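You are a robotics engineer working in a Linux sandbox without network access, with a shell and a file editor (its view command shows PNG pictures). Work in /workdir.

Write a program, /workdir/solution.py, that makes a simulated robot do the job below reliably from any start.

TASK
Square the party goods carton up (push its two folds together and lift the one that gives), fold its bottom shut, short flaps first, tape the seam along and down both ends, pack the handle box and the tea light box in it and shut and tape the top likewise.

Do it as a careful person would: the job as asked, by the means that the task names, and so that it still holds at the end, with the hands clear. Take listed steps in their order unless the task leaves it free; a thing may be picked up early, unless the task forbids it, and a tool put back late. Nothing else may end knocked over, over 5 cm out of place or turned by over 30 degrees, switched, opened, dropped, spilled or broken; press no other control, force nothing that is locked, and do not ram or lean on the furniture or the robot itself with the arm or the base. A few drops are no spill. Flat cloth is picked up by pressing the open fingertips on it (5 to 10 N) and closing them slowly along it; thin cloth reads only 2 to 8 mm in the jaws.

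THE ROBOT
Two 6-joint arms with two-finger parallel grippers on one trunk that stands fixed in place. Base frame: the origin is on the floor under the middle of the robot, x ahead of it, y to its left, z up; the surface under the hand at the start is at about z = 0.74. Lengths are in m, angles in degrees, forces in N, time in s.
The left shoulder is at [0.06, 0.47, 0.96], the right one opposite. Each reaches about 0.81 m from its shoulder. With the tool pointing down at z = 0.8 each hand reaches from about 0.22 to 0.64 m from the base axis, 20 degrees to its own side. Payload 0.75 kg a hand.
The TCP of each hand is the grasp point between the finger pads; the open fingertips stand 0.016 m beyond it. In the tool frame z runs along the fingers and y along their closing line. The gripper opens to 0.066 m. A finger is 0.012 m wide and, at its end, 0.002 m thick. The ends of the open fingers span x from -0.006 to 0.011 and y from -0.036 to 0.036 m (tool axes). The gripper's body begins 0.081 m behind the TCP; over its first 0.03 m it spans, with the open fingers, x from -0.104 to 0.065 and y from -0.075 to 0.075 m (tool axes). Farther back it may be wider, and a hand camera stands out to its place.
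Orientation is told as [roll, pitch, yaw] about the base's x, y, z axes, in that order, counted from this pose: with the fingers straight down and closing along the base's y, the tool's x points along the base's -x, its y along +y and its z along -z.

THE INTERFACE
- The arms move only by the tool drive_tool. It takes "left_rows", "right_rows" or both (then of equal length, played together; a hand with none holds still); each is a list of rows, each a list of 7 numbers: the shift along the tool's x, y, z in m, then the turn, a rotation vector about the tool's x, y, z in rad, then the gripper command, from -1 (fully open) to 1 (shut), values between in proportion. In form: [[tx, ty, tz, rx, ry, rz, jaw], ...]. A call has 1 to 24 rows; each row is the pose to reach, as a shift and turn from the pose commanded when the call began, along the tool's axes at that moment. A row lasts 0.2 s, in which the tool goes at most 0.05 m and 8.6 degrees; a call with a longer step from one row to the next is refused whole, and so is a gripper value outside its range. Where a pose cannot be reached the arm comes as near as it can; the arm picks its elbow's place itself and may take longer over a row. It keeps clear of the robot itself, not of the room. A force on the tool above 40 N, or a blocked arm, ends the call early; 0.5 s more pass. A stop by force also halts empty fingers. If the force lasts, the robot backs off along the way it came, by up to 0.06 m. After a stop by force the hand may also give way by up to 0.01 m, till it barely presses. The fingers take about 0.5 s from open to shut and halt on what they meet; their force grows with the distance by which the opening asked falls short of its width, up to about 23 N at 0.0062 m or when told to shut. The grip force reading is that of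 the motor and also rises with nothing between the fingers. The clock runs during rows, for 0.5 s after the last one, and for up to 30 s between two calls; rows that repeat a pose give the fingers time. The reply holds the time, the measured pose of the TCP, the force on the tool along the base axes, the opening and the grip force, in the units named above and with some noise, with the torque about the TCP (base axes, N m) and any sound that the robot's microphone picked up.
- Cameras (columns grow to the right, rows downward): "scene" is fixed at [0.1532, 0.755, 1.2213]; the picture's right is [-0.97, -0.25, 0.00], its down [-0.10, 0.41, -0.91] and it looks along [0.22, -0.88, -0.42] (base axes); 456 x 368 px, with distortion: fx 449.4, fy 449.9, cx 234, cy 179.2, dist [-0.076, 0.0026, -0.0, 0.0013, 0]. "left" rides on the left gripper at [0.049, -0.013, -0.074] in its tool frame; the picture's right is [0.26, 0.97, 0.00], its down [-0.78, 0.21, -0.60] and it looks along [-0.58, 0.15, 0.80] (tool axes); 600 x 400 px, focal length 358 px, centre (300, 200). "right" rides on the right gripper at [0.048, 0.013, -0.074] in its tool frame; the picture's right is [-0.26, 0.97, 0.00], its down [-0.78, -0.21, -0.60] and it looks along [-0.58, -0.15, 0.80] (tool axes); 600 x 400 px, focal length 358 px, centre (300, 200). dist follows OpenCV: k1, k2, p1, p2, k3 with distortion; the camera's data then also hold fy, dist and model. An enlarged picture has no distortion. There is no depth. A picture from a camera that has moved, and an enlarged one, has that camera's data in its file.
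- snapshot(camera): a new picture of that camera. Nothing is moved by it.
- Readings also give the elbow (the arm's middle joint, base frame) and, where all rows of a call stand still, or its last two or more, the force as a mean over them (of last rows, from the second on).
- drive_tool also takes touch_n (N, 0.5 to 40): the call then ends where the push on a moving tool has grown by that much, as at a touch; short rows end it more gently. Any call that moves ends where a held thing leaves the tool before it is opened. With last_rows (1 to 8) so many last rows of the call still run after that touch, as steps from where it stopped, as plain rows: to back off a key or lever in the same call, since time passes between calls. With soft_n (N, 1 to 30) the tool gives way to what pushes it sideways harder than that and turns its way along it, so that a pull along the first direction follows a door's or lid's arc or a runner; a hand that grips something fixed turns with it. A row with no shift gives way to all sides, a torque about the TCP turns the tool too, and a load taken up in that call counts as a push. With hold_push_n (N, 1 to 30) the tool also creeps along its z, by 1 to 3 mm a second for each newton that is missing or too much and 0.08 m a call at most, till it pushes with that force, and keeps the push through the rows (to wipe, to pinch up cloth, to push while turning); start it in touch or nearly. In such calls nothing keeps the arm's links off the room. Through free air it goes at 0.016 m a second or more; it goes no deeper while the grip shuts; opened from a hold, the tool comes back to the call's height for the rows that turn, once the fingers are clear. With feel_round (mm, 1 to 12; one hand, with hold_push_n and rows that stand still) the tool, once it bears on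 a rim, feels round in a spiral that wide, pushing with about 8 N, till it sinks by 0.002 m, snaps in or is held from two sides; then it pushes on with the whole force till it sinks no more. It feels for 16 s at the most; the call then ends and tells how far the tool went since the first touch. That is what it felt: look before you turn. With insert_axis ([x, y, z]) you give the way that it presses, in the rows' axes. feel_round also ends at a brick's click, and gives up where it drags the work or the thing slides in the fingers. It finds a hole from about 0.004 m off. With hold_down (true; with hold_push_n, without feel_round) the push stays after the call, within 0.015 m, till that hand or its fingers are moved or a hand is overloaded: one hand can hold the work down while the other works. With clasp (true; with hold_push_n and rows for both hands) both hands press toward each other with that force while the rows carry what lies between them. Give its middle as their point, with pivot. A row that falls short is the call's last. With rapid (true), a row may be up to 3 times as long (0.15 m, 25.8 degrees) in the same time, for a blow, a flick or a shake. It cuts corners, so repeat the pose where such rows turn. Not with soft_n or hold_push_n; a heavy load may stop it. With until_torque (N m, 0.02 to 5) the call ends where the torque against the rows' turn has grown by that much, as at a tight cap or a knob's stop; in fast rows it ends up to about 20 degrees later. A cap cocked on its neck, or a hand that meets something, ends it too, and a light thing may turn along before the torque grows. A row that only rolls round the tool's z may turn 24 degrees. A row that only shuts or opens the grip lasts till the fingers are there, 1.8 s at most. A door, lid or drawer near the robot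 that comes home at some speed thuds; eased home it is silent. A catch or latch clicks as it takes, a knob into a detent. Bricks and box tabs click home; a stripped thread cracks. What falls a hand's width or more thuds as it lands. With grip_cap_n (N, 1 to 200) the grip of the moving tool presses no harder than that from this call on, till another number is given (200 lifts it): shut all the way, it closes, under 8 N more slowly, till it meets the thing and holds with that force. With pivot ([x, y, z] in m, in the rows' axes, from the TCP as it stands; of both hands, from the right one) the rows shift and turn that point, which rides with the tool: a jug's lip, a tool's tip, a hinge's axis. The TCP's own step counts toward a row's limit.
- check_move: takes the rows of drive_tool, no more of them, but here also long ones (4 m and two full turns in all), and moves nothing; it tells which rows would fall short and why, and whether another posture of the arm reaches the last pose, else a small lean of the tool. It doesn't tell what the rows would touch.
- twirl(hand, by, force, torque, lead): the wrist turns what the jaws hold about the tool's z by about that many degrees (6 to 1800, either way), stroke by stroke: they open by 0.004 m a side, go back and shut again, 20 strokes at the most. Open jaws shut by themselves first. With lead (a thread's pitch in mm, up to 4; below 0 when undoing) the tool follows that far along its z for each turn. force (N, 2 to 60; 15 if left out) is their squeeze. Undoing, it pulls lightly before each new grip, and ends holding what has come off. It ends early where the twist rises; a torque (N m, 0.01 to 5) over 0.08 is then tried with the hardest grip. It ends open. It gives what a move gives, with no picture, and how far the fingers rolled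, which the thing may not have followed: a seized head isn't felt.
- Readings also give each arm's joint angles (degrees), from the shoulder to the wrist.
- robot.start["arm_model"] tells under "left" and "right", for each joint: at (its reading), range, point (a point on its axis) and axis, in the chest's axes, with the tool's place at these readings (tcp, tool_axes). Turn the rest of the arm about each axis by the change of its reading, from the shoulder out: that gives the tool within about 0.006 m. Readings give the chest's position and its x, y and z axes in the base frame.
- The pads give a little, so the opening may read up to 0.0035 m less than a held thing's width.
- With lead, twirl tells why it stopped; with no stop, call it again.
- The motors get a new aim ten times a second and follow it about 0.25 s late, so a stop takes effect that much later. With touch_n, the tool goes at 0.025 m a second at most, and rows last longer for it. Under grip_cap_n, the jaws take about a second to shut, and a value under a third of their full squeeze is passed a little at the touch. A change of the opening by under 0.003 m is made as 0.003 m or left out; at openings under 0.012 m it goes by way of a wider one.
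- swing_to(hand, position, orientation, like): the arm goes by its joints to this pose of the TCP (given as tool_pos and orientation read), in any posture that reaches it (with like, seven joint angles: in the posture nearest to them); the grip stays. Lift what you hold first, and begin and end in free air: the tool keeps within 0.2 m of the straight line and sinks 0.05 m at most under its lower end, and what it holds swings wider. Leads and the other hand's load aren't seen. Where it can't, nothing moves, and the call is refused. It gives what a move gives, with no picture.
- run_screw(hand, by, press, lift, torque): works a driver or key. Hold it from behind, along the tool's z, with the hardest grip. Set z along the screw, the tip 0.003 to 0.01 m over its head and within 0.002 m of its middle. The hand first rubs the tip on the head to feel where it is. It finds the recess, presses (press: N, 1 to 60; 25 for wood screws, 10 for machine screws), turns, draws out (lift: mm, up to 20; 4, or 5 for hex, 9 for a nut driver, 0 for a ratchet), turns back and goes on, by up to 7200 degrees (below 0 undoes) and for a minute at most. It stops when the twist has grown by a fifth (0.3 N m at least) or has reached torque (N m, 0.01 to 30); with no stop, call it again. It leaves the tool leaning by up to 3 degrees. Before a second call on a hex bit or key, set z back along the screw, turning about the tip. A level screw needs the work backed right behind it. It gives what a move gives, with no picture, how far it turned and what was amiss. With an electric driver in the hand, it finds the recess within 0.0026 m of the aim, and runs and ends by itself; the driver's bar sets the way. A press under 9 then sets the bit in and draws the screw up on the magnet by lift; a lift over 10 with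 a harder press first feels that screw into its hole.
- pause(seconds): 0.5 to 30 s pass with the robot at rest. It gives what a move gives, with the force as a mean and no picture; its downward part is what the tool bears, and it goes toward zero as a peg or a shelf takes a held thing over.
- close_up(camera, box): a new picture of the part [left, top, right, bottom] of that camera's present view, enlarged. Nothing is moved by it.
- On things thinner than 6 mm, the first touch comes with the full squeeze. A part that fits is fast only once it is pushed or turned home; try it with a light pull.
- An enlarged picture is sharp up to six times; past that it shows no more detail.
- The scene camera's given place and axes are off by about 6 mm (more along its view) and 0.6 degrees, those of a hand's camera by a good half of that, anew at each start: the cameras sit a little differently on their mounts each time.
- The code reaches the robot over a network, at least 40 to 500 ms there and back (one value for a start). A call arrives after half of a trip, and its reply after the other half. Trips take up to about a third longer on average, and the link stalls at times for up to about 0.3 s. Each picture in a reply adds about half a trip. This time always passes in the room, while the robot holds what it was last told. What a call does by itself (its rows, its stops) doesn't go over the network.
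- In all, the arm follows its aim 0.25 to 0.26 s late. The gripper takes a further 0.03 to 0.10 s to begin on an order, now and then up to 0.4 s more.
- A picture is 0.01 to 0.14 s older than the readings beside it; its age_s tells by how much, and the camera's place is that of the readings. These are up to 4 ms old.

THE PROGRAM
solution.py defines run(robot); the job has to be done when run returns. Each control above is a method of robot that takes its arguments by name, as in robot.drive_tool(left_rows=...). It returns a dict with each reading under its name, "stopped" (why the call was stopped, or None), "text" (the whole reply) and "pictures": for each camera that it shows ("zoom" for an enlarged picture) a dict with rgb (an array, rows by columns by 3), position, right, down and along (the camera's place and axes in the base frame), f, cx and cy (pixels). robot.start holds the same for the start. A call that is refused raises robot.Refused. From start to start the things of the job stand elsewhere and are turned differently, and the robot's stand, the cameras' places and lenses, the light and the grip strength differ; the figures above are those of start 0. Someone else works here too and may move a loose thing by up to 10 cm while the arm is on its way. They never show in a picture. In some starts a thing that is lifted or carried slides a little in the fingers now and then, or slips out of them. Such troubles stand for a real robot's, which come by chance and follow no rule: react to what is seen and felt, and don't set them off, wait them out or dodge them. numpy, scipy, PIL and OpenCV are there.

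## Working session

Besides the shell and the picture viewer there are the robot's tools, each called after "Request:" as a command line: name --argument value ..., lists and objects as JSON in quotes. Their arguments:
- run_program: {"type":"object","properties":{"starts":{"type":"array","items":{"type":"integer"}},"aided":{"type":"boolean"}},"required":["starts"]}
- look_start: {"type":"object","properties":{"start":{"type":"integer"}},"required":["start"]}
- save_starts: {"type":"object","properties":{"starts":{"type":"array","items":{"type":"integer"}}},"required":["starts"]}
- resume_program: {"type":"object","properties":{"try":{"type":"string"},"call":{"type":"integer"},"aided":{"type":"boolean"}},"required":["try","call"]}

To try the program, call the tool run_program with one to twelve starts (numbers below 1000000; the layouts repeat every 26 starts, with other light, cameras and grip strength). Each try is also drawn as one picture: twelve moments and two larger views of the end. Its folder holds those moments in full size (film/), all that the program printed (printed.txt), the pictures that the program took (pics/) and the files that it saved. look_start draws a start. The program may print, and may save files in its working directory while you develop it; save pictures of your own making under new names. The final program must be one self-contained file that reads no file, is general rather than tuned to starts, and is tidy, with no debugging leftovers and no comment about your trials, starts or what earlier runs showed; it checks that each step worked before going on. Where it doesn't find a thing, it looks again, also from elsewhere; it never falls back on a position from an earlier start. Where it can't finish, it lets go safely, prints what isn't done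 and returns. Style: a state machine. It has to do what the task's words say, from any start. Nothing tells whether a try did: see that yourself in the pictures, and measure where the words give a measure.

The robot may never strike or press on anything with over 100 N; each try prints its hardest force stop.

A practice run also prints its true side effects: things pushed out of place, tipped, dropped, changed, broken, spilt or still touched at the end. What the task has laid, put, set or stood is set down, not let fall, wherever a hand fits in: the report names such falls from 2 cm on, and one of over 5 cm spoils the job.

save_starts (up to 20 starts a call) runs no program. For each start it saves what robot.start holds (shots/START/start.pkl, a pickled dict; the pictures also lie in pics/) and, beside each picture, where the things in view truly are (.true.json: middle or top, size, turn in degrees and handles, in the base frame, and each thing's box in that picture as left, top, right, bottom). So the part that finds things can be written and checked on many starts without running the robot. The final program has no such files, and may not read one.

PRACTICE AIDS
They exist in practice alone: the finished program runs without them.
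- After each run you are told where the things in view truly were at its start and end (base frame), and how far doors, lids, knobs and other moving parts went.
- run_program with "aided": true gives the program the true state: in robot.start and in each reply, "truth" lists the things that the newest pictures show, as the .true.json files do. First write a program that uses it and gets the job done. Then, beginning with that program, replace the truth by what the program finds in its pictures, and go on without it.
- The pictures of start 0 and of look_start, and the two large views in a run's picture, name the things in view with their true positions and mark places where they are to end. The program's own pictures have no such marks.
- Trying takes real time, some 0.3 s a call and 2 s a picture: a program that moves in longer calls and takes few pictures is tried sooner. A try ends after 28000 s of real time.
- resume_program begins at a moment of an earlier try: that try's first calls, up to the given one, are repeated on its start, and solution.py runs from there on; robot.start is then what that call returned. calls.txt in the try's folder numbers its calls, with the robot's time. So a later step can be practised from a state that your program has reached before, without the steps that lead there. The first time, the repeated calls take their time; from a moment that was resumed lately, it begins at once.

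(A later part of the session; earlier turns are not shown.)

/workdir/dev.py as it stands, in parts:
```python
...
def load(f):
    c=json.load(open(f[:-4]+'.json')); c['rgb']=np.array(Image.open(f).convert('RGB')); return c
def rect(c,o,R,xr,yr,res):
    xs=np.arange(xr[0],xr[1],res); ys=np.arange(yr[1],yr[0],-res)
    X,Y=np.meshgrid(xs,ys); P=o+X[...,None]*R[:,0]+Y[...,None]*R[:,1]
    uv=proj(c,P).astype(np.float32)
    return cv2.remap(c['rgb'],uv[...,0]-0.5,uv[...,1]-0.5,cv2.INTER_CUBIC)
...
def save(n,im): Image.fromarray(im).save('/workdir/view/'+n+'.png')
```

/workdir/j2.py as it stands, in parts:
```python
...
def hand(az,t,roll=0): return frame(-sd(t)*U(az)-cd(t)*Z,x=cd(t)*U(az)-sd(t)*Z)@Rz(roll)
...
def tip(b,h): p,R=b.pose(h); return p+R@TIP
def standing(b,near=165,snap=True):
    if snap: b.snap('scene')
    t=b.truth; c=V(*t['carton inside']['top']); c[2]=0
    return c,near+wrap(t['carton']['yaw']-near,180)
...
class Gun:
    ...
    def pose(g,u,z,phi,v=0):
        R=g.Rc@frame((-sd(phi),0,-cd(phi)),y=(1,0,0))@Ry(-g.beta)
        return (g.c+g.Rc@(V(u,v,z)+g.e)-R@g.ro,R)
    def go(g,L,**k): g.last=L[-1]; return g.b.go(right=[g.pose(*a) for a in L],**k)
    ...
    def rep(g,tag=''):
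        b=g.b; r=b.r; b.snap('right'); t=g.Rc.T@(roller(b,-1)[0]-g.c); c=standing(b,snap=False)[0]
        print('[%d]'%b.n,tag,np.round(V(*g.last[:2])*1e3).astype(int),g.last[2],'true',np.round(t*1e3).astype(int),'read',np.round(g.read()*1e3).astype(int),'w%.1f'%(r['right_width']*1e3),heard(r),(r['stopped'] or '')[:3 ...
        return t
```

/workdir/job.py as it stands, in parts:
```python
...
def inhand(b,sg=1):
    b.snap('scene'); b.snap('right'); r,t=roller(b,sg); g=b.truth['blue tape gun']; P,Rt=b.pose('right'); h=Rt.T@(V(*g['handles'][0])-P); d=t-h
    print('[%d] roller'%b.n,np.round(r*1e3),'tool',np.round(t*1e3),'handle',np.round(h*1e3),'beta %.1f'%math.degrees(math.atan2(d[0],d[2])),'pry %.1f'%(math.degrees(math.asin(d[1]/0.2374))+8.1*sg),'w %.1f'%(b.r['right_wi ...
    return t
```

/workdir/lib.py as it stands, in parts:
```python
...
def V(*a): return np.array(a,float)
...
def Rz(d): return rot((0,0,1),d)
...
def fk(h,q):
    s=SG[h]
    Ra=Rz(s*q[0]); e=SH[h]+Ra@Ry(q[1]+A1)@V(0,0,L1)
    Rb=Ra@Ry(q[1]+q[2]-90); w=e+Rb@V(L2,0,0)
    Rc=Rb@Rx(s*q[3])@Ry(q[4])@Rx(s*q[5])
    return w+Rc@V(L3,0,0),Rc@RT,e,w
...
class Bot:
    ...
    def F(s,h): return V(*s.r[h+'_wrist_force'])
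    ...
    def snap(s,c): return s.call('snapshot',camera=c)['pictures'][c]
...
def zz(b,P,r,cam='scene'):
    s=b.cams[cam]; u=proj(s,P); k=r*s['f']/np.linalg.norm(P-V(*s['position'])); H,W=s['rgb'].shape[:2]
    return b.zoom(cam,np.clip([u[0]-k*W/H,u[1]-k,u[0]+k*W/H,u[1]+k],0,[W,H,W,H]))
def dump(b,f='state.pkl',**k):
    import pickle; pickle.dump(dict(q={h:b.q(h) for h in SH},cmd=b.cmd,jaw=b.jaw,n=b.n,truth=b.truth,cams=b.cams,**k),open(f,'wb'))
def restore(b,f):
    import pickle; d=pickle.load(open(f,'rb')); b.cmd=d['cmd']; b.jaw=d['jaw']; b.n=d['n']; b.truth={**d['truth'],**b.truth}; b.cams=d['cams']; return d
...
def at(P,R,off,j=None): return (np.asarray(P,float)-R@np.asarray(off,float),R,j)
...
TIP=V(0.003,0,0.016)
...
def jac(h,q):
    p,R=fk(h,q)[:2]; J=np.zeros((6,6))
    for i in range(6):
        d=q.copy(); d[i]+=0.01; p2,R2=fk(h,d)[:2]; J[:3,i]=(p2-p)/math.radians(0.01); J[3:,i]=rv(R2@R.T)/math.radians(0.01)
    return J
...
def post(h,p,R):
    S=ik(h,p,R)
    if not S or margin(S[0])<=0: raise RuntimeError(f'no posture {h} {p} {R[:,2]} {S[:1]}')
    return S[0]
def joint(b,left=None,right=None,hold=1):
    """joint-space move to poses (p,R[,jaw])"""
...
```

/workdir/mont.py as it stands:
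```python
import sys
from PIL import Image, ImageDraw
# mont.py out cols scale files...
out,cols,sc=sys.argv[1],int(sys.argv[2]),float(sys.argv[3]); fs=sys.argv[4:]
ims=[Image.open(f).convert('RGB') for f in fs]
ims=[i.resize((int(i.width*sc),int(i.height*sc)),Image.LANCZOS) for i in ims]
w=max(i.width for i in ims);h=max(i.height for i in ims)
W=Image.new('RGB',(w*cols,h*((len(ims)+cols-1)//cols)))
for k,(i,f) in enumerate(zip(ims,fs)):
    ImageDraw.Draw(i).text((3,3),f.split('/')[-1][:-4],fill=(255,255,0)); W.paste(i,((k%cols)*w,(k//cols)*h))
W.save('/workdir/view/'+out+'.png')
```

```bash
cd /workdir && cat > solution.py <<'E'
import sys; sys.path.insert(0,'/workdir')
from j2 import *
def run(robot):
    b=Bot(robot,False); d=restore(b,'/workdir/runs/048_start7/state.pkl')
    c,psi=standing(b,snap=False); top=0.95; Rc=Rz(psi)
    g=Gun(b,c,psi,V(0.013,0.021,0.228))
    P,R=b.cmd['right']; b.go(right=(P+Z*0.17,R)); inhand(b,-1)
    q0=post('right',*b.cmd['right']); q1=post('right',*g.pose(-0.1,top+0.06,40)); print(q0,q1)
    for s in np.linspace(0,1,9)[1:]:
        r=joint(b,right=fk('right',q0+(q1-q0)*s)[:2]); inhand(b,-1)
        if r['stopped']: break
    dump(b)
E
python3 dry.py runs/048_start7
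```

```text
dry: margin {'left': 999, 'right': 1.7866182365779082} {'left': array([ 40., -16., 106.,  16.,  66., -33.]), 'right': array([ 66.,  14.,  54., -38.,  95., -25.])}
```

```bash
cd /workdir && python3 mont.py a 2 1 runs/048_start7/pics/*right.png runs/049_start7/film/06_418s.png; ls runs/048_start7/pics runs/049_start7/pics | head -20
```

```text
runs/048_start7/pics:
336_scene.json
336_scene.png
347_scene.json
347_scene.png
348_right.json
348_right.png

runs/049_start7/pics:
350_right.json
350_right.png
358_right.json
358_right.png
360_right.json
360_right.png
362_right.json
362_right.png
364_right.json
364_right.png
366_right.json
```

Request:
resume_program --try "048_start7" --call 291 --aided true

```text
start 7: the program ran to its end; ended at 420 s after 27 calls; force stops 0; side effects: tape gun is still touched; picture: runs/050_start7/film.png
truly, at the start (base frame, m): party goods carton middle [0.387, -0.025, 0.742], turned -90.0 degrees; handle box middle [0.359, 0.245, 0.759], turned -70.0 degrees; party goods carton inside top [0.332, -0.025, 0.828], turned -90.0 degrees; tea light box middle [0.573, 0.256, 0.758], turned 177.0 degrees; party goods carton left bottom flap middle [0.287, 0.011, 0.749], turned to 0.0 degrees (shut 90.0, open 0.0); party goods carton front bottom flap middle [0.283, -0.025, 0.742], turned to 0.0 degrees (shut 90.0, open 0.0); party goods carton back bottom flap middle [0.282, -0.194, 0.752], turned to 0.0 degrees (shut 90.0, open 0.0); party goods carton left wall middle [0.387, 0.01, 0.749], turned to 2.0 degrees (shut 90.0, open 0.0); party goods carton back wall middle [0.386, -0.195, 0.752], turned to 178.0 degrees (shut 90.0, open 0.0); party goods carton left top flap middle [0.487, 0.009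, 0.749], turned to 0.0 degrees (shut 90.0, open 0.0); party goods carton front top flap middle [0.491, -0.026, 0.742], turned to 0.0 degrees (shut 90.0, open 0.0); party goods carton back top flap middle [0.49, -0.196, 0.752], turned to 0.0 degrees (shut 90.0, open 0.0)
truly, at the end (base frame, m): party goods carton middle [0.401, -0.029, 0.886], turned 170.0 degrees; handle box middle [0.368, 0.254, 0.767], turned -93.0 degrees; party goods carton inside top [0.387, -0.115, 0.941], turned 170.0 degrees; tea light box middle [0.573, 0.256, 0.758], turned 177.0 degrees; blue tape gun middle [0.418, -0.14, 1.14], turned -11.0 degrees; party goods carton back bottom flap middle [0.378, -0.157, 0.947], turned to 90.2 degrees (shut 90.0, open 0.0); party goods carton front bottom flap middle [0.394, -0.072, 0.947], turned to 90.2 degrees (shut 90.0, open 0.0); party goods carton right bottom flap middle [0.308, -0.102, 0.943], turned to 90.0 degrees (shut 90.0, open 0.0); party goods carton left bottom flap middle [0.464, -0.127, 0.943], turned to 90.0 degrees (shut 90.0, open 0.0); party goods carton right wall middle [0.266, -0.094, 0.886], turned to 89.4 degrees (shut 90.0, open 0.0); party goods carton front top flap middle [0.401, -0.032, 0.783], turned to 4.0 degrees (shut 90.0, open 0.0); party goods carton right top flap middle [0.266, -0.094, 0.786], turned to 0.0 degrees (shut 90.0, open 0.0); party goods carton left top flap middle [0.506, -0.135, 0.786], turned to 0.1 degrees (shut 90.0, open 0.0)
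truly, parts that move: party goods carton left bottom flap turns from 90 (shut) to 0 (open) degrees: 0 at the start, 0 to 90 on the way, 90 at the end; party goods carton front bottom flap turns from 90 (shut) to 0 (open) degrees: 0 at the start, 0 to 90.2 on the way, 90.2 at the end; party goods carton back bottom flap turns from 90 (shut) to 0 (open) degrees: 0 at the start, 0 to 90.2 on the way, 90.2 at the end; party goods carton left wall turns from 90 (shut) to 0 (open) degrees: 2 at the start, 2 to 89.4 on the way, 89.4 at the end; party goods carton back wall turns from 90 (shut) to 0 (open) degrees: 178 at the start, 90.6 to 178 on the way, 90.6 at the end; party goods carton left top flap turns from 90 (shut) to 0 (open) degrees: 0 at the start, 0 to 0.1 on the way, 0.1 at the end; party goods carton front top flap turns from 90 (shut) to 0 (open) degrees: 0 at the start, 0 to 4 on the way, 4 at the end; party goods carton back top flap turns from 90 (shut) to 0 (open) degrees: 0 at the start, -0.4 to 0 on the way, -0.4 at the end
[294] roller [ 419. -586.  983.] tool [ 12.  24. 228.] handle [15. -1. -8.] beta -0.7 pry -2.0 w 21.8 19.3
[-14.9855   9.9951  45.7916   0.     124.2134 168.0145] [ 65.5865  13.9525  53.6126 -37.592   95.3512 -25.0497]
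[297] roller [ 463. -544.  982.] tool [ 16.  21. 229.] handle [14. -0. -7.] beta 0.6 pry -2.9 w 21.8 19.4
[300] roller [ 494. -492.  979.] tool [ 18.  23. 228.] handle [14. -0. -8.] beta 1.1 pry -2.4 w 21.8 18.8
[303] roller [ 512. -426.  976.] tool [ 23.  22. 230.] handle [13. -1. -6.] beta 2.3 pry -2.7 w 21.8 20.2
[306] roller [ 517. -362.  975.] tool [ 24.  25. 229.] handle [13. -2. -6.] beta 2.9 pry -1.6 w 21.8 19.3
[309] roller [ 509. -306.  972.] tool [ 29.  25. 230.] handle [13. -3. -5.] beta 3.8 pry -1.3 w 21.8 19.4
[312] roller [ 497. -251.  972.] tool [ 31.  30. 230.] handle [15. -4. -4.] beta 4.0 pry -0.1 w 21.8 19.7
[315] roller [ 481. -199.  979.] tool [ 33.  35. 230.] handle [17. -3. -3.] beta 3.9 pry 1.0 w 21.8 19.1
[318] roller [ 463. -149.  997.] tool [ 34.  42. 230.] handle [19. -2. -3.] beta 3.7 pry 2.4 w 21.8 19.5
```

```bash
cd /workdir && cat > solution.py <<'E'
import sys; sys.path.insert(0,'/workdir')
from j2 import *
def run(robot):
    b=Bot(robot,False); d=restore(b,'/workdir/runs/050_start7/state.pkl')
    c,psi=standing(b,snap=False); top=0.95; Rc=Rz(psi)
    L=lambda z,v=-0.058: at(c+Rc@V(0,v,z),hand(psi-90,50),TIP,-1)
    joint(b,left=L(top+0.06,-0.08)); b.go(left=L(top+0.01),hold=1)
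    b.go(left=L(top-0.03,-0.058),step=0.01,hold=1); print(Rc.T@(tip(b,'left')-c),b.F('left'))
    g=Gun(b,c,psi,V(0.034,0.042,0.23))
    g.go([(-0.165,top+0.04,38),(-0.165,top-0.05,28)],hold=2,step=0.015); t=g.rep('air')
    e=V(-0.165,0,top-0.05)-t; g.e+=e*(np.abs(e).max()<0.06)
    g.go([(-0.16,top-0.05,28)],hold=2); g.rep('air')
    for a in ((-0.13,top-0.05,28),(-0.115,top-0.05,28),(-0.10,top-0.05,28),(-0.10,top-0.035,28),(-0.10,top-0.02,28),(-0.10,top-0.005,30),(-0.10,top+0.008,35),(-0.09,top+0.005,38),(-0.08,top-0.008,40),(-0.04,top-0.01,43),(0,top-0.01,46),(0.04,top-0.01,49),(0.08,top-0.01,52),(0.11,top-0.01,55),(0.125,top-0.01,57),(0.125,top-0.025,60),(0.105,top-0.035,60),(0.10,top-0.05,60),(0.10,top-0.065,60)):
        if g.go([a],step=0.01,hold=1)['stopped']: return
        g.rep()
    g.go([(0.17,top-0.06,60),(0.19,top+0.06,55)],step=0.02,hold=1); g.rep('off')
    b.snap('left'); zz(b,c+Z*0.92,0.17)
    dump(b)
E
python3 dry.py runs/050_start7
```

```text
dry: margin {'left': 31.46401525306881, 'right': 8.197651215351925} {'left': array([ 45.,  39.,  70.,  53.,  51., -82.]), 'right': array([114.,  22.,  54., -58., 118.,   7.])}
```

Request:
resume_program --try "050_start7" --call 318 --aided true

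```text
start 7: the program ran to its end; ended at 466 s after 49 calls; force stops 0; side effects: parcel right is still touched; parcel front bottom is still touched; tape gun is still touched; picture: runs/051_start7/film.png
truly, at the start (base frame, m): party goods carton middle [0.387, -0.025, 0.742], turned -90.0 degrees; handle box middle [0.359, 0.245, 0.759], turned -70.0 degrees; party goods carton inside top [0.332, -0.025, 0.828], turned -90.0 degrees; tea light box middle [0.573, 0.256, 0.758], turned 177.0 degrees; party goods carton left bottom flap middle [0.287, 0.011, 0.749], turned to 0.0 degrees (shut 90.0, open 0.0); party goods carton front bottom flap middle [0.283, -0.025, 0.742], turned to 0.0 degrees (shut 90.0, open 0.0); party goods carton back bottom flap middle [0.282, -0.194, 0.752], turned to 0.0 degrees (shut 90.0, open 0.0); party goods carton left wall middle [0.387, 0.01, 0.749], turned to 2.0 degrees (shut 90.0, open 0.0); party goods carton back wall middle [0.386, -0.195, 0.752], turned to 178.0 degrees (shut 90.0, open 0.0); party goods carton left top flap middle [0.487, 0.009, 0.749], turned to 0.0 degrees (shut 90.0, open 0.0); party goods carton front top flap middle [0.491, -0.026, 0.742], turned to 0.0 degrees (shut 90.0, open 0.0); party goods carton back top flap middle [0.49, -0.196, 0.752], turned to 0.0 degrees (shut 90.0, open 0.0)
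truly, at the end (base frame, m): party goods carton middle [0.343, -0.007, 0.886], turned 163.0 degrees; handle box middle [0.368, 0.254, 0.767], turned -93.0 degrees; party goods carton inside top [0.318, -0.09, 0.941], turned 163.0 degrees; tea light box middle [0.573, 0.256, 0.758], turned 177.0 degrees; party goods carton left bottom flap middle [0.393, -0.112, 0.943], turned to 90.0 degrees (shut 90.0, open 0.0); party goods carton front bottom flap middle [0.331, -0.048, 0.947], turned to 90.2 degrees (shut 90.0, open 0.0); party goods carton left wall middle [0.434, -0.125, 0.886], turned to 89.4 degrees (shut 90.0, open 0.0); blue tape gun middle [0.123, -0.08, 1.122], turned -2.0 degrees; party goods carton back bottom flap middle [0.304, -0.131, 0.947], turned to 90.3 degrees (shut 90.0, open 0.0); party goods carton right bottom flap middle [0.242, -0.067, 0.943], turned to 90.0 degrees (shut 90.0, open 0.0); party goods carton back wall middle [0.292, -0.173, 0.886], turned to 90.6 degrees (shut 90.0, open 0.0); party goods carton front top flap middle [0.341, -0.012, 0.782], turned to 6.5 degrees (shut 90.0, open 0.0); party goods carton right wall middle [0.201, -0.055, 0.886], turned to 89.4 degrees (shut 90.0, open 0.0); party goods carton right top flap middle [0.201, -0.055, 0.786], turned to 0.0 degrees (shut 90.0, open 0.0); carton leaflet middle [0.753, -0.084, 0.873], turned -92.0 degrees
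truly, parts that move: party goods carton left bottom flap turns from 90 (shut) to 0 (open) degrees: 0 at the start, 0 to 90 on the way, 90 at the end; party goods carton front bottom flap turns from 90 (shut) to 0 (open) degrees: 0 at the start, 0 to 90.2 on the way, 90.2 at the end; party goods carton back bottom flap turns from 90 (shut) to 0 (open) degrees: 0 at the start, 0 to 90.3 on the way, 90.3 at the end; party goods carton left wall turns from 90 (shut) to 0 (open) degrees: 2 at the start, 2 to 89.4 on the way, 89.4 at the end; party goods carton back wall turns from 90 (shut) to 0 (open) degrees: 178 at the start, 90.6 to 178 on the way, 90.6 at the end; party goods carton left top flap turns from 90 (shut) to 0 (open) degrees: 0 at the start, 0 to 0.1 on the way, 0.1 at the end; party goods carton front top flap turns from 90 (shut) to 0 (open) degrees: 0 at the start, 0 to 6.5 on the way, 6.5 at the end; party goods carton back top flap turns from 90 (shut) to 0 (open) degrees: 0 at the start, -0.4 to 0 on the way, -0.4 at the end
[-0.0047 -0.054   0.9472] [ 1.7 -1.3  7.3]
[323] air [-165  900] 28 true [-163   -3  902] read [-163    0  901] w21.8   [0 0]
[325] air [-160  900] 28 true [-158    1  888] read [-158    1  890] w21.8   [0 0]
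[327]  [-130  900] 28 true [-146   12  889] read [-141   10  889] w21.8   [ 1 -1]
[329]  [-115  900] 28 true [-130    8  890] read [-124    8  890] w21.8   [18 -4]
[331]  [-100  900] 28 true [-119   10  891] read [-112   10  890] w21.8   [29 -4]
[333]  [-100  915] 28 true [-113    9  910] read [-106    8  909] w21.8   [30 -4]
[335]  [-100  930] 28 true [-106    6  928] read [-101    5  928] w21.8   [30 -4]
[337]  [-100  945] 30 true [-106    5  936] read [-101    5  936] w21.8   [30 -4]
[339]  [-100  958] 35 true [-105    1  944] read [-101    3  945] w21.8   [30 -4]
[341]  [-90 955] 38 true [-105    9  945] read [-99   6 946] w21.8   [30 -4]
[343]  [-80 942] 40 true [-105   14  938] read [-92   9 936] w22.0 rip  [30 -4]
[345]  [-40 940] 43 true [-69  13 940] read [-52   6 935] w22.0   [ 67 -12]
[347]  [  0 940] 46 true [-34  10 960] read [ -6  -3 944] w22.9 rip  [ 72 -13]
[349]  [ 40 940] 49 true [ 11   9 962] read [ 39  -4 945] w22.7 rip  [ 72 -13]
[351]  [ 80 940] 52 true [ 49  15 961] read [ 76   0 943] w22.7   [ 72 -13]
[353]  [110 940] 55 true [ 81  11 960] read [107   0 941] w22.7 snap  [ 72 -13]
[355]  [125 940] 57 true [ 97  14 962] read [123   1 941] w22.7   [ 72 -13]
[357]  [125 925] 60 true [ 92  12 960] read [120  -2 934] w22.9   [ 72 -13]
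[359]  [105 915] 60 true [ 72   8 960] read [ 99  -6 933] w23.1   [ 72 -13]
[361]  [100 900] 60 true [ 57   4 960] read [ 92  -6 918] w27.9   [ 72 -13]
[363]  [100 885] 60 true [ 50   4 960] read [ 92  -6 908] w31.2   [ 72 -13]
[365] off [ 190 1010] 55 true [188  -3 995] read [ 192    0 1006] w22.4   [ 72 -13]
```

```bash
cd /workdir && cat > solution.py <<'E'
import sys; sys.path.insert(0,'/workdir')
from j2 import *
def run(robot):
    b=Bot(robot,False); d=restore(b,'/workdir/runs/050_start7/state.pkl')
    c,psi=standing(b,snap=False); top=0.95; Rc=Rz(psi)
    L=lambda z,v=-0.058: at(c+Rc@V(0,v,z),hand(psi-90,50),TIP,-1)
    lt=lambda: print('      left',np.round(Rc.T@(tip(b,'left')-c)*1e3),np.round(Rc.T@b.F('left')))
    joint(b,left=L(top+0.06,-0.08)); b.go(left=L(top+0.01),hold=1)
    b.go(left=L(top-0.048,-0.062),step=0.01,hold=1); lt()
    g=Gun(b,c,psi,V(0.034,0.042,0.23))
    g.go([(-0.165,top+0.04,38),(-0.165,top-0.045,28)],hold=2,step=0.015); t=g.rep('air')
    for a in ((-0.13,top-0.045,28),(-0.115,top-0.045,28),(-0.10,top-0.045,28),(-0.095,top-0.03,28),(-0.095,top-0.015,28),(-0.095,top,30),(-0.095,top+0.015,35),(-0.085,top+0.015,38),(-0.07,top-0.005,40),(-0.04,top-0.015,43),(0,top-0.015,46),(0.04,top-0.015,49),(0.08,top-0.015,52),(0.12,top-0.015,55),(0.145,top-0.015,57),(0.16,top-0.015,59),(0.14,top-0.025,60),(0.11,top-0.035,60),(0.10,top-0.05,60),(0.10,top-0.065,60)):
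        if g.go([a],step=0.01,hold=1)['stopped']: return
        g.rep()
        if a[2] in (28,60): lt()
    g.go([(0.17,top-0.06,60),(0.19,top+0.06,55)],step=0.02,hold=1); g.rep('off')
    b.snap('left'); zz(b,c+Z*0.92,0.17)
    dump(b)
E
python3 dry.py runs/050_start7
```

```text
dry: margin {'left': 30.584463016954246, 'right': 8.197651215351925} {'left': array([ 45.,  39.,  72.,  55.,  50., -86.]), 'right': array([114.,  22.,  54., -58., 118.,   7.])}
```

Request:
resume_program --try "050_start7" --call 318 --aided true

```text
start 7: the program ran to its end; ended at 467 s after 49 calls; force stops 0; side effects: parcel front bottom is still touched; tape gun is still touched; picture: runs/052_start7/film.png
truly, at the start (base frame, m): party goods carton middle [0.387, -0.025, 0.742], turned -90.0 degrees; handle box middle [0.359, 0.245, 0.759], turned -70.0 degrees; party goods carton inside top [0.332, -0.025, 0.828], turned -90.0 degrees; tea light box middle [0.573, 0.256, 0.758], turned 177.0 degrees; party goods carton left bottom flap middle [0.287, 0.011, 0.749], turned to 0.0 degrees (shut 90.0, open 0.0); party goods carton front bottom flap middle [0.283, -0.025, 0.742], turned to 0.0 degrees (shut 90.0, open 0.0); party goods carton back bottom flap middle [0.282, -0.194, 0.752], turned to 0.0 degrees (shut 90.0, open 0.0); party goods carton left wall middle [0.387, 0.01, 0.749], turned to 2.0 degrees (shut 90.0, open 0.0); party goods carton back wall middle [0.386, -0.195, 0.752], turned to 178.0 degrees (shut 90.0, open 0.0); party goods carton left top flap middle [0.487, 0.009, 0.749], turned to 0.0 degrees (shut 90.0, open 0.0); party goods carton front top flap middle [0.491, -0.026, 0.742], turned to 0.0 degrees (shut 90.0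, open 0.0); party goods carton back top flap middle [0.49, -0.196, 0.752], turned to 0.0 degrees (shut 90.0, open 0.0)
truly, at the end (base frame, m): party goods carton middle [0.414, -0.027, 0.886], turned 175.0 degrees; handle box middle [0.368, 0.254, 0.767], turned -93.0 degrees; party goods carton inside top [0.407, -0.114, 0.941], turned 175.0 degrees; tea light box middle [0.573, 0.256, 0.758], turned 177.0 degrees; party goods carton front bottom flap middle [0.411, -0.07, 0.946], turned to 90.3 degrees (shut 90.0, open 0.0); party goods carton right bottom flap middle [0.328, -0.107, 0.943], turned to 90.0 degrees (shut 90.0, open 0.0); party goods carton left bottom flap middle [0.485, -0.12, 0.943], turned to 90.0 degrees (shut 90.0, open 0.0); party goods carton back bottom flap middle [0.402, -0.157, 0.947], turned to 90.1 degrees (shut 90.0, open 0.0); blue tape gun middle [0.117, -0.082, 1.123], turned -7.0 degrees; party goods carton right wall middle [0.285, -0.104, 0.886], turned to 89.4 degrees (shut 90.0, open 0.0); party goods carton left wall middle [0.528, -0.124, 0.886], turned to 89.4 degrees (shut 90.0, open 0.0); party goods carton back wall middle [0.398, -0.2, 0.886], turned to 90.6 degrees (shut 90.0, open 0.0); party goods carton front top flap middle [0.414, -0.034, 0.782], turned to 8.1 degrees (shut 90.0, open 0.0); party goods carton right top flap middle [0.285, -0.104, 0.786], turned to 0.0 degrees (shut 90.0, open 0.0); carton leaflet middle [0.753, -0.084, 0.873], turned -92.0 degrees
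truly, parts that move: party goods carton left bottom flap turns from 90 (shut) to 0 (open) degrees: 0 at the start, 0 to 90 on the way, 90 at the end; party goods carton front bottom flap turns from 90 (shut) to 0 (open) degrees: 0 at the start, 0 to 90.3 on the way, 90.3 at the end; party goods carton back bottom flap turns from 90 (shut) to 0 (open) degrees: 0 at the start, 0 to 90.2 on the way, 90.1 at the end; party goods carton left wall turns from 90 (shut) to 0 (open) degrees: 2 at the start, 2 to 89.4 on the way, 89.4 at the end; party goods carton back wall turns from 90 (shut) to 0 (open) degrees: 178 at the start, 90.6 to 178 on the way, 90.6 at the end; party goods carton left top flap turns from 90 (shut) to 0 (open) degrees: 0 at the start, 0 to 0.1 on the way, 0.1 at the end; party goods carton front top flap turns from 90 (shut) to 0 (open) degrees: 0 at the start, 0 to 8.1 on the way, 8.1 at the end; party goods carton back top flap turns from 90 (shut) to 0 (open) degrees: 0 at the start, 0 to 0 on the way, 0 at the end
      left [ -5. -52. 947.] [-6.  4. 18.]
[323] air [-165  905] 28 true [-162   -3  907] read [-164    0  906] w21.8   [ 0 -1]
[325]  [-130  905] 28 true [-146    4  894] read [-141   10  891] w21.8   [ 0 -1]
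      left [ -5. -53. 947.] [-5.  2. 18.]
[327]  [-115  905] 28 true [-147    8  901] read [-130   12  895] w22.4   [ 0 -1]
      left [ -5. -53. 947.] [-3.  2. 18.]
[329]  [-100  905] 28 true [-146   11  907] read [-121   12  898] w22.9   [ 0 -1]
      left [ -5. -53. 947.] [-3.  2. 18.]
[331]  [-95 920] 28 true [-140   13  923] read [-114   15  913] w22.9   [ 0 -1]
      left [ -5. -53. 947.] [-3.  2. 17.]
[333]  [-95 935] 28 true [-132    9  949] read [-108   11  939] w22.9 rip  [ 0 -1]
      left [ -5. -53. 947.] [-3.  1. 17.]
[335]  [-95 950] 30 true [-125    1  956] read [-101    6  946] w22.9   [ 0 -2]
[337]  [-95 965] 35 true [-102   -3  961] read [-93  -1 959] w22.0   [ 0 -2]
[339]  [-85 965] 38 true [-95  -2 961] read [-86   0 959] w22.0   [ 0 -2]
[341]  [-70 945] 40 true [-93  -1 961] read [-74  -2 952] w22.4 rip  [ 0 -2]
[343]  [-40 935] 43 true [-75   0 960] read [-50   0 944] w22.9 rip  [ 0 -2]
[345]  [  0 935] 46 true [-34   0 961] read [ -8  -1 942] w22.9 rip  [ 0 -2]
[347]  [ 40 935] 49 true [ 10   2 961] read [ 37  -2 940] w22.9 rip  [ 0 -2]
[349]  [ 80 935] 52 true [ 50   2 962] read [ 77   1 938] w22.9   [ 0 -2]
[351]  [120 935] 55 true [ 91   4 960] read [117   1 936] w22.9 snap  [ 0 -2]
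[353]  [145 935] 57 true [116   1 960] read [141   1 936] w22.7   [ 0 -2]
[355]  [160 935] 59 true [163  11 921] read [159   0 932] w22.9   [ 0 -2]
[357]  [140 925] 60 true [143  11 906] read [142   2 917] w22.9   [ 0 -2]
      left [ -5. -54. 947.] [-0.  0. 17.]
[359]  [110 915] 60 true [127   6 893] read [125  -2 903] w22.9 rip  [-10  -4]
      left [ -5. -54. 946.] [ 0.  1. 17.]
[361]  [100 900] 60 true [117   8 878] read [115  -1 888] w23.1   [-20  -4]
      left [ -5. -53. 946.] [-1.  1. 17.]
[363]  [100 885] 60 true [116   6 869] read [115  -3 878] w23.1   [-20  -4]
      left [ -6. -53. 946.] [-0. -0. 16.]
[365] off [ 190 1010] 55 true [197   8 993] read [ 191    0 1006] w22.9 snap  [-20  -4]
```

```bash
cd /workdir && ls runs/052_start7/pics | tail -6; python3 mont.py a 2 1.3 $(ls runs/052_start7/pics/*zoom.png | tail -1) $(ls runs/052_start7/pics/*left.png | tail -1)
```

```text
428_right.json
428_right.png
430_left.json
430_left.png
431_zoom.json
431_zoom.png
```

View /workdir/view/a.png

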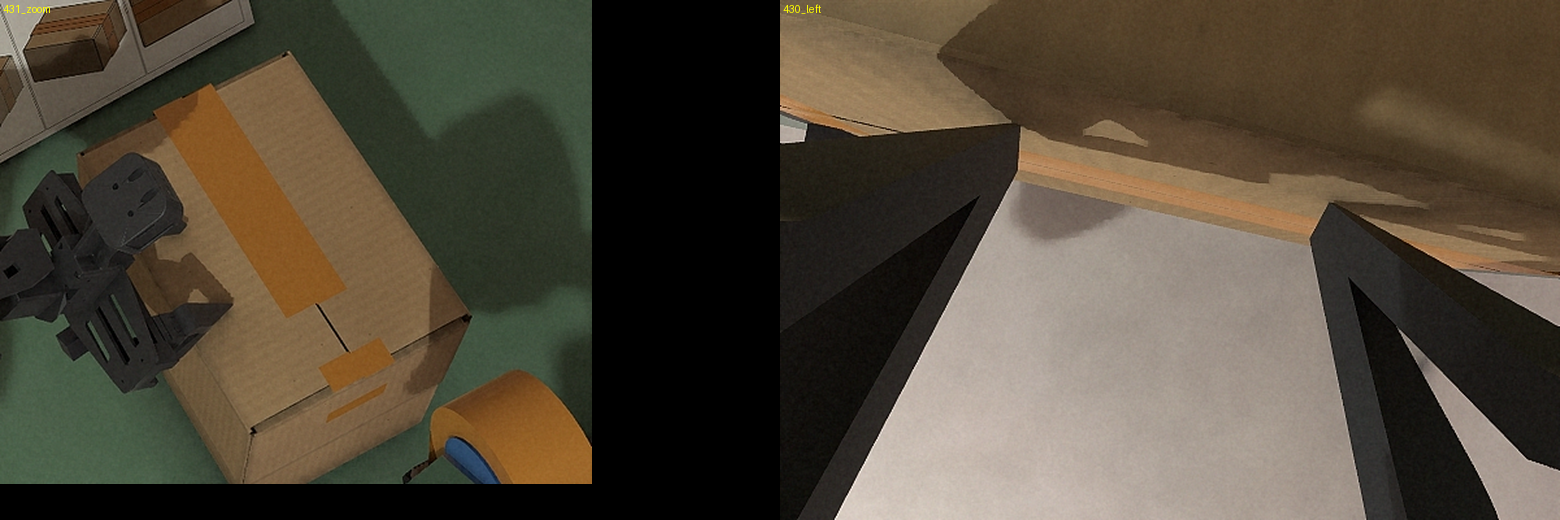

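```bash
cd /workdir && python3 - <<'E'
from lib import *
L=np.loadtxt('runs/052_start7/log.txt'); K=V(85,240,350,140,600,20); Rc=Rz(170)
for l in L:
    h='right' if l[1] else 'left'
    dq=l[2:8]-l[8:14]; tau=K*np.radians(dq); J=jac(h,l[8:14])
    print(int(l[0]),h[0],'dq',np.round(dq,1),'tau',np.round(tau,1),'F',np.round(Rc.T@l[14:17]),'T',np.round(Rc.T@l[17:20],1))
E
```

```text
319 l dq [ 0.1  0.4  1.8  1.4 -1.1 -1.4] tau [  0.1   1.7  10.9   3.5 -11.7  -0.5] F [ 9. -6. -2.] T [-0.2 -0.1 -0.2]
320 l dq [-0.1  0.5  2.5  1.6 -1.  -1.6] tau [ -0.1   2.2  15.3   3.8 -10.   -0.5] F [-1.  1.  3.] T [-0.2 -0.1 -0.2]
321 l dq [-0.3  2.6  2.3 -0.5 -0.2 -2. ] tau [-0.5 11.  14.3 -1.3 -2.4 -0.7] F [-6.  4. 18.] T [ 0.  -0.3 -0.3]
322 r dq [-0.3 -0.2  0.4  0.5 -0.4 -0.8] tau [-0.5 -0.8  2.6  1.3 -4.3 -0.3] F [ 1. -0.  0.] T [ 0.2 -0.3 -0.1]
324 r dq [ 1.  -1.8  0.2  0.9  0.2 -0.6] tau [ 1.5 -7.6  1.3  2.1  2.  -0.2] F [-13. -14.   3.] T [-0.   0.2 -0.1]
326 r dq [ 1.3 -1.8  0.6  1.1 -0.2 -0.4] tau [ 2.  -7.4  3.7  2.7 -2.5 -0.1] F [-11. -11.   1.] T [-0.1  0.3 -0.1]
328 r dq [ 1.6 -2.1  1.4  1.3 -0.3 -0.4] tau [ 2.4 -8.7  8.5  3.2 -3.1 -0.1] F [-13. -13.   2.] T [-0.2  0.7 -0. ]
330 r dq [ 1.5 -1.4  0.4  1.4 -0.2 -0.7] tau [ 2.2 -5.7  2.7  3.5 -2.5 -0.2] F [-4.  0. -8.] T [-0.2  0.7 -0.1]
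332 r dq [ 0.9 -0.1  0.4  1.2 -0.4 -0. ] tau [ 1.3 -0.5  2.3  2.9 -3.7 -0. ] F [  1.   9. -10.] T [-0.1  0.6  0. ]
334 r dq [ 0.5 -0.8  0.6  0.6 -0.5 -0.1] tau [ 0.7 -3.4  3.5  1.5 -5.5 -0. ] F [-5. -7.  3.] T [ 0.1  0.1 -0.1]
336 r dq [-0.4 -1.2  0.7  0.3 -0.5 -0.1] tau [-0.6 -4.9  4.1  0.7 -5.7 -0. ] F [ -5. -11.   6.] T [ 0.1 -0.2 -0.1]
338 r dq [-0.2 -1.6  1.2  0.4 -0.7  0.3] tau [-0.3 -6.8  7.6  1.  -7.4  0.1] F [ -3. -11.   4.] T [ 0.1 -0.2  0. ]
340 r dq [-0.6 -0.9  1.5  1.2 -0.8  0.8] tau [-0.8 -3.8  9.4  3.  -7.9  0.3] F [-2. -8.  7.] T [ 0.1  0.4 -0. ]
342 r dq [-0.1 -0.6  0.9  1.8 -0.4  0.8] tau [-0.2 -2.4  5.5  4.4 -4.6  0.3] F [-2. -9.  7.] T [0.1 0.8 0.1]
344 r dq [ 0.  -0.6  0.8  1.3 -0.5  0.6] tau [ 0.  -2.4  5.1  3.3 -5.   0.2] F [-1. -5.  3.] T [-0.2  0.4  0.2]
346 r dq [-0.1 -0.3  0.7  0.7 -0.3  0.6] tau [-0.2 -1.2  4.   1.6 -3.4  0.2] F [-1.  2. -1.] T [-0.1  0.1  0.1]
348 r dq [-0.1 -0.7  0.5  0.7 -0.6  0.3] tau [-0.2 -2.8  2.9  1.7 -6.   0.1] F [-3.  5. -4.] T [-0.  -0.1  0.1]
350 r dq [-0.  -0.3 -0.3  0.6 -0.1  0.4] tau [-0.  -1.4 -1.9  1.4 -1.3  0.1] F [-4.  8. -4.] T [-0.1 -0.2  0.1]
352 r dq [ 0.  -0.4 -0.3  0.6 -0.1  0.3] tau [ 0.  -1.9 -1.8  1.4 -0.9  0.1] F [-4.  6. -3.] T [ 0.  -0.1  0.1]
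354 r dq [-0.1 -0.7 -0.1  0.  -0.  -0.4] tau [-0.2 -3.  -0.7  0.1 -0.  -0.1] F [-4.  6. -5.] T [-0.1 -0.5  0.1]
356 r dq [-0.4 -1.9  0.1  0.  -0.4 -0.2] tau [-0.6 -8.   0.6  0.1 -3.9 -0.1] F [ 6. -8. -4.] T [ 0.1 -0.5 -0.2]
358 r dq [-1.7 -2.4  0.8 -0.6 -0.4 -0.7] tau [ -2.6 -10.    4.8  -1.5  -4.2  -0.2] F [10. -9. -5.] T [ 0.2 -1.  -0.4]
360 r dq [-1.8 -2.   0.5 -0.7 -0.2 -0.6] tau [-2.7 -8.4  3.3 -1.6 -2.4 -0.2] F [11. -8. -4.] T [ 0.2 -1.1 -0.3]
362 r dq [-1.8 -1.1  0.4 -0.6 -0.2 -0.7] tau [-2.7 -4.4  2.3 -1.6 -1.7 -0.2] F [ 9. -4. -3.] T [ 0.1 -1.1 -0.1]
364 r dq [-0.4 -0.8 -0.6  0.3 -0.1 -0.8] tau [-0.7 -3.4 -3.8  0.8 -1.  -0.3] F [-5.  7. -9.] T [-0.1 -0.5  0.2]
```

```bash
cd /workdir && cat lay.py dev.py && python3 lay.py
```

```text
import json,glob
from lib import *
def things(s):
    T={}
    for f in glob.glob(f'/workdir/shots/{s}/pics/*.true.json'):
        for t in json.load(open(f))['things']: T[t['name'].replace('party goods ','')]=t
    return T
if __name__=='__main__':
  for s in range(26):
    T=things(s); o=''
    for k in ('carton','handle box','tea light box','blue tape gun','carton leaflet'):
        t=T.get(k); o+=' | %5.2f %5.2f %4d'%(t['centre'][0],t['centre'][1],t['yaw']) if t else ' |'+' '*17
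    print('%2d'%s,o)
import json,cv2,glob,pickle
from PIL import Image
from lib import *
def load(f):
    c=json.load(open(f[:-4]+'.json')); c['rgb']=np.array(Image.open(f).convert('RGB')); return c
def rect(c,o,R,xr,yr,res):
    xs=np.arange(xr[0],xr[1],res); ys=np.arange(yr[1],yr[0],-res)
    X,Y=np.meshgrid(xs,ys); P=o+X[...,None]*R[:,0]+Y[...,None]*R[:,1]
    uv=proj(c,P).astype(np.float32)
    return cv2.remap(c['rgb'],uv[...,0]-0.5,uv[...,1]-0.5,cv2.INTER_CUBIC)
def grid(im,xr,yr,res,st=0.02):
    im=im.copy()
    for x in np.arange(math.ceil(xr[0]/st)*st,xr[1],st):
        u=int(round((x-xr[0])/res)); im[::3,min(u,im.shape[1]-1)]=255; cv2.putText(im,'%d'%round(x*1e3),(u+2,12),0,0.4,(255,255,0))
    for y in np.arange(math.ceil(yr[0]/st)*st,yr[1],st):
        v=int(round((yr[1]-y)/res)); im[min(v,im.shape[0]-1),::3]=255; cv2.putText(im,'%d'%round(y*1e3),(2,v-2),0,0.4,(255,255,0))
    return im
def save(n,im): Image.fromarray(im).save('/workdir/view/'+n+'.png')
 0  |  0.27 -0.13  -64 |  0.27  0.19  -99 |  0.44  0.11  -46 |                  |                 
 1  |  0.40 -0.17  -83 |  0.39  0.16  -55 |  0.53  0.10   88 |  0.53 -0.63   28 |  0.78 -0.27  -87
 2  |  0.44 -0.22  -75 |  0.36  0.03  -85 |  0.50  0.04  -49 |  0.58 -0.62   28 |                 
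 3  |  0.53 -0.24 -103 |  0.36  0.13   51 |  0.53  0.04   -1 |                  |                 
 4  |  0.46 -0.12 -114 |  0.38  0.20  -94 |  0.61  0.12  -65 |                  |                 
 5  |  0.45 -0.25 -111 |  0.39  0.09 -104 |  0.53  0.06  -24 |  0.40 -0.69    7 |  0.75 -0.27  -92
 6  |  0.39 -0.07 -116 |  0.27  0.34   62 |  0.41  0.28  119 |                  |  0.70 -0.04  -88
 7  |  0.39 -0.03  -90 |  0.36  0.24  -70 |  0.57  0.26  177 |                  |                 
 8  |  0.39 -0.24  -70 |  0.40  0.17  160 |  0.49  0.01  166 |                  |                 
 9  |  0.27 -0.24  -80 |  0.26  0.00  120 |  0.49  0.07 -109 |  0.40 -0.64    3 |  0.69 -0.36  -93
10  |  0.49 -0.23  -90 |  0.34  0.10  109 |  0.47  0.00   88 |  0.45 -0.65   10 |                 
11  |  0.46 -0.13 -103 |  0.40  0.10   93 |  0.52  0.17  -24 |                  |                 
12  |  0.38 -0.13  -90 |  0.26  0.16   89 |  0.45  0.18  -83 |                  |  0.76 -0.23  -90
13  |  0.43 -0.03  -90 |  0.37  0.18  103 |  0.59  0.28   90 |                  |                 
14  |  0.44 -0.07  -72 |  0.41  0.30   96 |  0.56  0.27   33 |                  |                 
15  |  0.29 -0.10  -70 |  0.29  0.18   98 |  0.43  0.16 -115 |  0.35 -0.55    4 |  0.68 -0.22  -87
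16  |  0.34 -0.15  -78 |  0.44  0.19  -85 |  0.28  0.08   57 |  0.52 -0.62    1 |  0.76 -0.31  -87
17  |  0.40 -0.05  -80 |  0.32  0.16   39 |  0.52  0.24   -4 |  0.40 -0.50   10 |                 
18  |                  |  0.29  0.24   10 |  0.47  0.32  103 |                  |                 
19  |  0.34  0.01  -95 |  0.36  0.30   87 |  0.48  0.26  174 |                  |                 
20  |  0.34 -0.14  -79 |  0.32  0.06  166 |  0.45  0.26   94 |  0.36 -0.52    5 |  0.69 -0.10  -92
21  |  0.42 -0.07  -70 |  0.53  0.26  -52 |  0.65  0.10   23 |                  |  0.78 -0.22  -91
22  |  0.39 -0.30  -93 |  0.28  0.02   -6 |  0.40 -0.06   87 |  0.44 -0.68   20 |                 
23  |                  |  0.38 -0.01  140 |  0.56  0.00  -72 |  0.46 -0.72   -1 |  0.74 -0.26  -88
24  |                  |  0.25  0.30  -51 |  0.48  0.22  111 |  0.35 -0.50   10 |                 
25  |  0.40 -0.08  -62 |  0.36  0.21  -54 |  0.57  0.14  141 |                  |  0.77 -0.09  -88
```

```bash
cd /workdir && python3 - <<'E'
from dev import *
ims=[]
for s in (22,23,9,2,21,8,3,0):
    f=glob.glob(f'shots/{s}/pics/*scene.png')[0]; c=load(f)
    xr=(-0.7,0.8); yr=(0.05,0.95)
    im=rect(c,V(0,0,0.74),np.column_stack([V(0,-1,0),V(1,0,0),V(0,0,1)]),(-0.7,0.8),(0.05,0.95),0.0033)
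    im=np.ascontiguousarray(im)
    for y in (0.4,0.2,0,-0.2,-0.4):
        u=int((-y+0.7)/0.0033); im[::4,u]=255
    for x in (0.2,0.4,0.6):
        im[int((0.95-x)/0.0033),::4]=255
    cv2.putText(im,str(s),(3,15),0,0.6,(255,255,0)); ims.append(im)
save('a',np.vstack([np.hstack(ims[i:i+3]+[np.zeros_like(ims[0])]*(3-len(ims[i:i+3]))) for i in (0,3,6)]))
E
```

```text
(no output)
```

View /workdir/view/a.png

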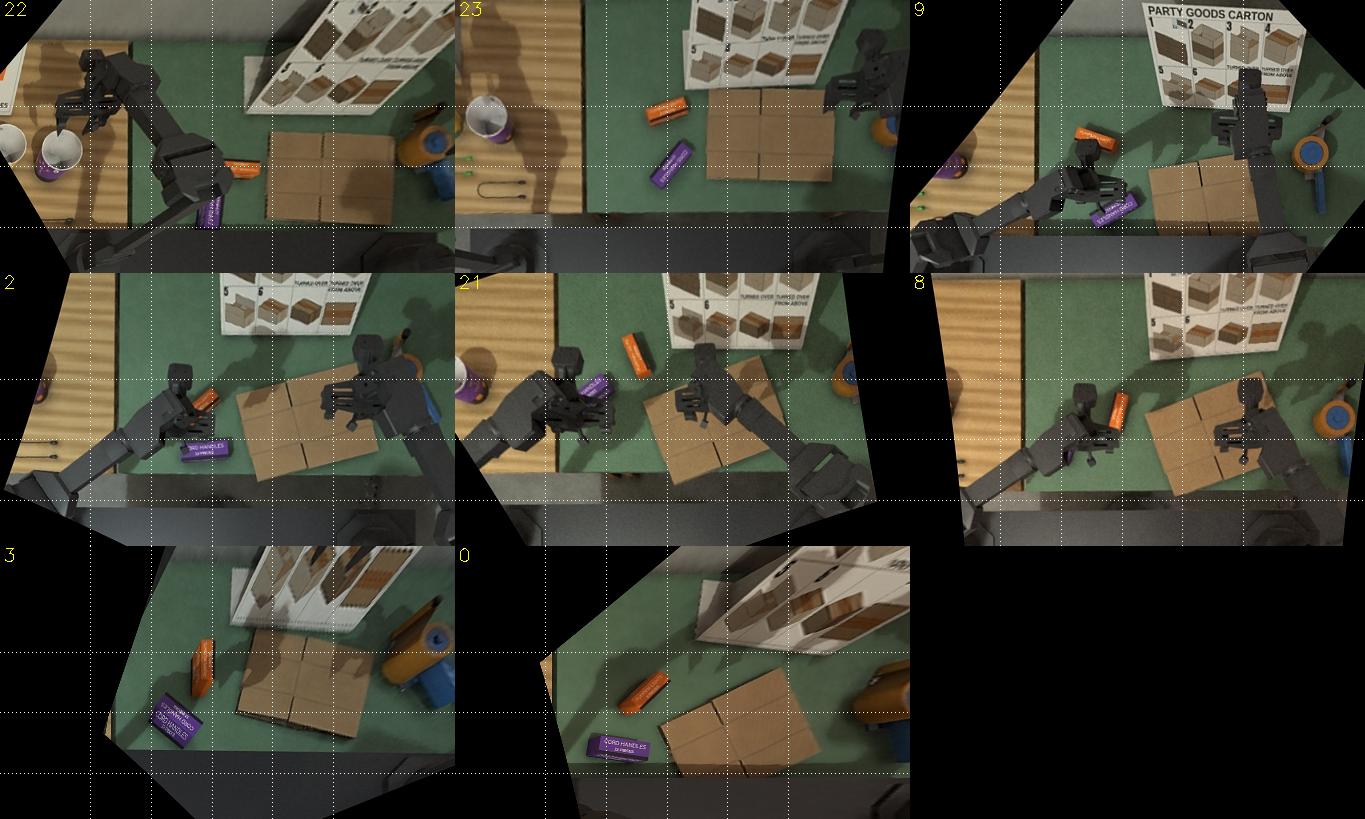

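```bash
cd /workdir && ls runs | tr '\n' ' '; echo; for n in 020 021 022 024; do echo "=== $n"; cat runs/${n}_*/solution.py | tail -n +3 | cut -c1-220; done
```

```text
003_start13 004_start17 005_start20 006_start17 007_start10 008_start10 009_start10 010_start10 011_start12 012_start7 013_start7 014_start7 015_start14 016_start19 017_start14 018_start14 019_start14 020_start14 021_start7 022_start7 023_start7 024_start7 025_start7 026_start7 027_start7 028_start7 029_start7 030_start7 031_start7 032_start7 033_start7 034_start7 035_start7 036_start7 037_start7 038_start7 039_start7 040_start7 041_start7 042_start7 043_start7 044_start7 045_start7 046_start7 047_start7 048_start7 049_start7 050_start7 051_start7 052_start7 
=== 020
def run(robot):
    b=Bot(robot,False); restore(b,'/workdir/runs/019_start14/state.pkl')
    b.call('pause',seconds=0.5)
    c,Rc=cframe(b); fr=(c,Rc)
    RR=Rc@Rz(90)@Ry(0)@R0
    RR=rot(Rc[:,0],15)@RR
    b.go(right=(b.cmd['right'][0]+V(0,0,0.06),None),left=(b.cmd['left'][0]+V(-0.05,0.15,0.15),None))
    def P(th,dz=0,x=0): return at(c+Rc@V(x,-0.09-0.17*cd(th),0.747+0.17*sd(th)+dz),RR,TIP,-1)
    b.go(right=P(72,0.04)); b.go(right=P(72,-0.012),step=0.01,hold=1); rep(b,'down',['right'],fr=fr)
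    b.go(right=P(72,-0.012,-0.08),step=0.01,hold=1); rep(b,'drag',['right'],fr=fr)
    c=c+Rc@V(-0.08,0,0)
    for top in (145,155,165):
        b.go(right=[P(t,-0.012) for t in range(80,top+1,5)],step=0.015,hold=1); rep(b,top,['right'],fr=fr)
        b.go(right=[P(t,-0.008) for t in range(top,89,-5)],step=0.015); rep(b,'back',['right'],fr=fr)
        b.go(right=P(90,0.03),step=0.01,hold=2); rep(b,'off',['right'],fr=fr)
        c,_=cframe(b)
        if b.truth['carton back wall']['now']<88: break
        b.go(right=P(180-b.truth['carton back wall']['now'],-0.012),step=0.01)
    dump(b)
=== 021
def run(robot):
    b=Bot(robot,False)
    T=crack(b)
    L0=T.tip('left'); x=T.tip('right')[0]
    def P(th,ov):
        p=V(x,L0[1]-0.24-0.17*cd(th),0.7435+0.17*sd(th)+0.002); return p+unit(V(x,L0[1],0.7435)-p)*ov
    T.mv((L0[0]-0.004,L0[1]-0.012,0.738),[P(20,0.025),P(30,0.018),P(40,0.012),P(50,0.008)],step=0.01,hold=1); T.rep(50)
    T.RT['left']=Rx(-45)@R0
    T.mv((L0[0],L0[1]-0.005,0.739),step=0.01,hold=1); T.rep('tilt')
    cur=50
    for top in (90,115):
        T.mv(None,[P(t,0.006) for t in range(cur,top+1,5)],step=0.015,hold=1); T.rep(top)
        for t in range(top-10,45,-10):
            T.mv(None,[P(t+5,0.0),P(t,0.0)],step=0.015,hold=1); T.rep('back %d'%t)
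        cur=50
    dump(b)
=== 022
def run(robot):
    b=Bot(robot,False); b.n=33
    b.call('pause',seconds=0.5); b.cmd={h:b.pose(h) for h in SH}; rep(b,'0')
    p,R=b.cmd['right']; pl,Rl=b.cmd['left']
    b.go(right=[(p+V(0,-0.01,0.03),R),(p+V(0,-0.10,0.06),R)],left=[(pl+V(0,0.01,0.03),Rl),(pl+V(0,0.05,0.1),Rl)],step=0.015,hold=3); rep(b,'off')
    c,Rc=cframe(b); th=wall(b); print(th)
    # clasp
    zc=0.84
    RL=Rc@frame((0,-1,0),y=(0,0,1)); RR=Rc@frame((0,1,0),y=(0,0,-1))
    print(RL,RR)
    for h,Rt,y in (('left',RL,0.2),('right',RR,-0.25)):
        for f in (0,180):
            for a in (0,45,90):
                print(h,f,a,[np.round(q) for q in ik(h,c+Rc@V(0,y,0.9),Rc@Ry(a)@Rc.T@Rt@Rz(f))],b.q(h))
    dump(b)
=== 024
def run(robot):
    b=Bot(robot,False); restore(b,'/workdir/runs/022_start7/state.pkl')
    b.call('pause',seconds=0.5)
    c,Rc=cframe(b)
    zc=0.835
    RT={'left':Ry(-45)@frame((0,-1,0),y=(0,0,-1)),'right':Ry(-45)@frame((0,1,0),y=(0,0,1))}
    def H(c,Rc,a,w,dz=0,mid=V(0,0,zc)):
        o={}
        for h,s in (('left',1),('right',-1)):
            o[h]=at(c+Rc@(mid+V(0,s*w,dz)),Rc@Ry(a)@RT[h],TIP,-1)
        return o
    b.go(**H(c,Rc,0,0.2,0.1)); rep(b,'above',cam=None,fr=(c,Rc))
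    b.go(**H(c,Rc,0,0.19,0.004),step=0.02); rep(b,'down',fr=(c,Rc))
    b.go(**H(c,Rc,0,0.125,0.004),step=0.01,hold=1); rep(b,'touch',fr=(c,Rc))
    b.go(**H(c,Rc,0,0.088,0.004),step=0.01,hold=1); rep(b,'sq',fr=(c,Rc))
    b.go(**H(c,Rc,0,0.088,0.1),step=0.02,hold=1); rep(b,'up',fr=(c,Rc))
    c2=V(0.40,-0.08,0)
    b.go(**H(c,Rc,45,0.088,0.1),step=0.02,astep=5,hold=1); rep(b,'half'); b.go(**H(c2,np.eye(3),90,0.088,0.1),step=0.02,astep=5,hold=1); rep(b,'rolled')
    b.go(**H(c2,np.eye(3),90,0.088,0.048),step=0.01,hold=1); rep(b,'set')
    b.go(**H(c2,np.eye(3),90,0.18,0.048),step=0.01,hold=1); rep(b,'open')
    b.go(**H(c2,np.eye(3),90,0.22,0.2),step=0.03,hold=1); rep(b,'away')
    dump(b)
```

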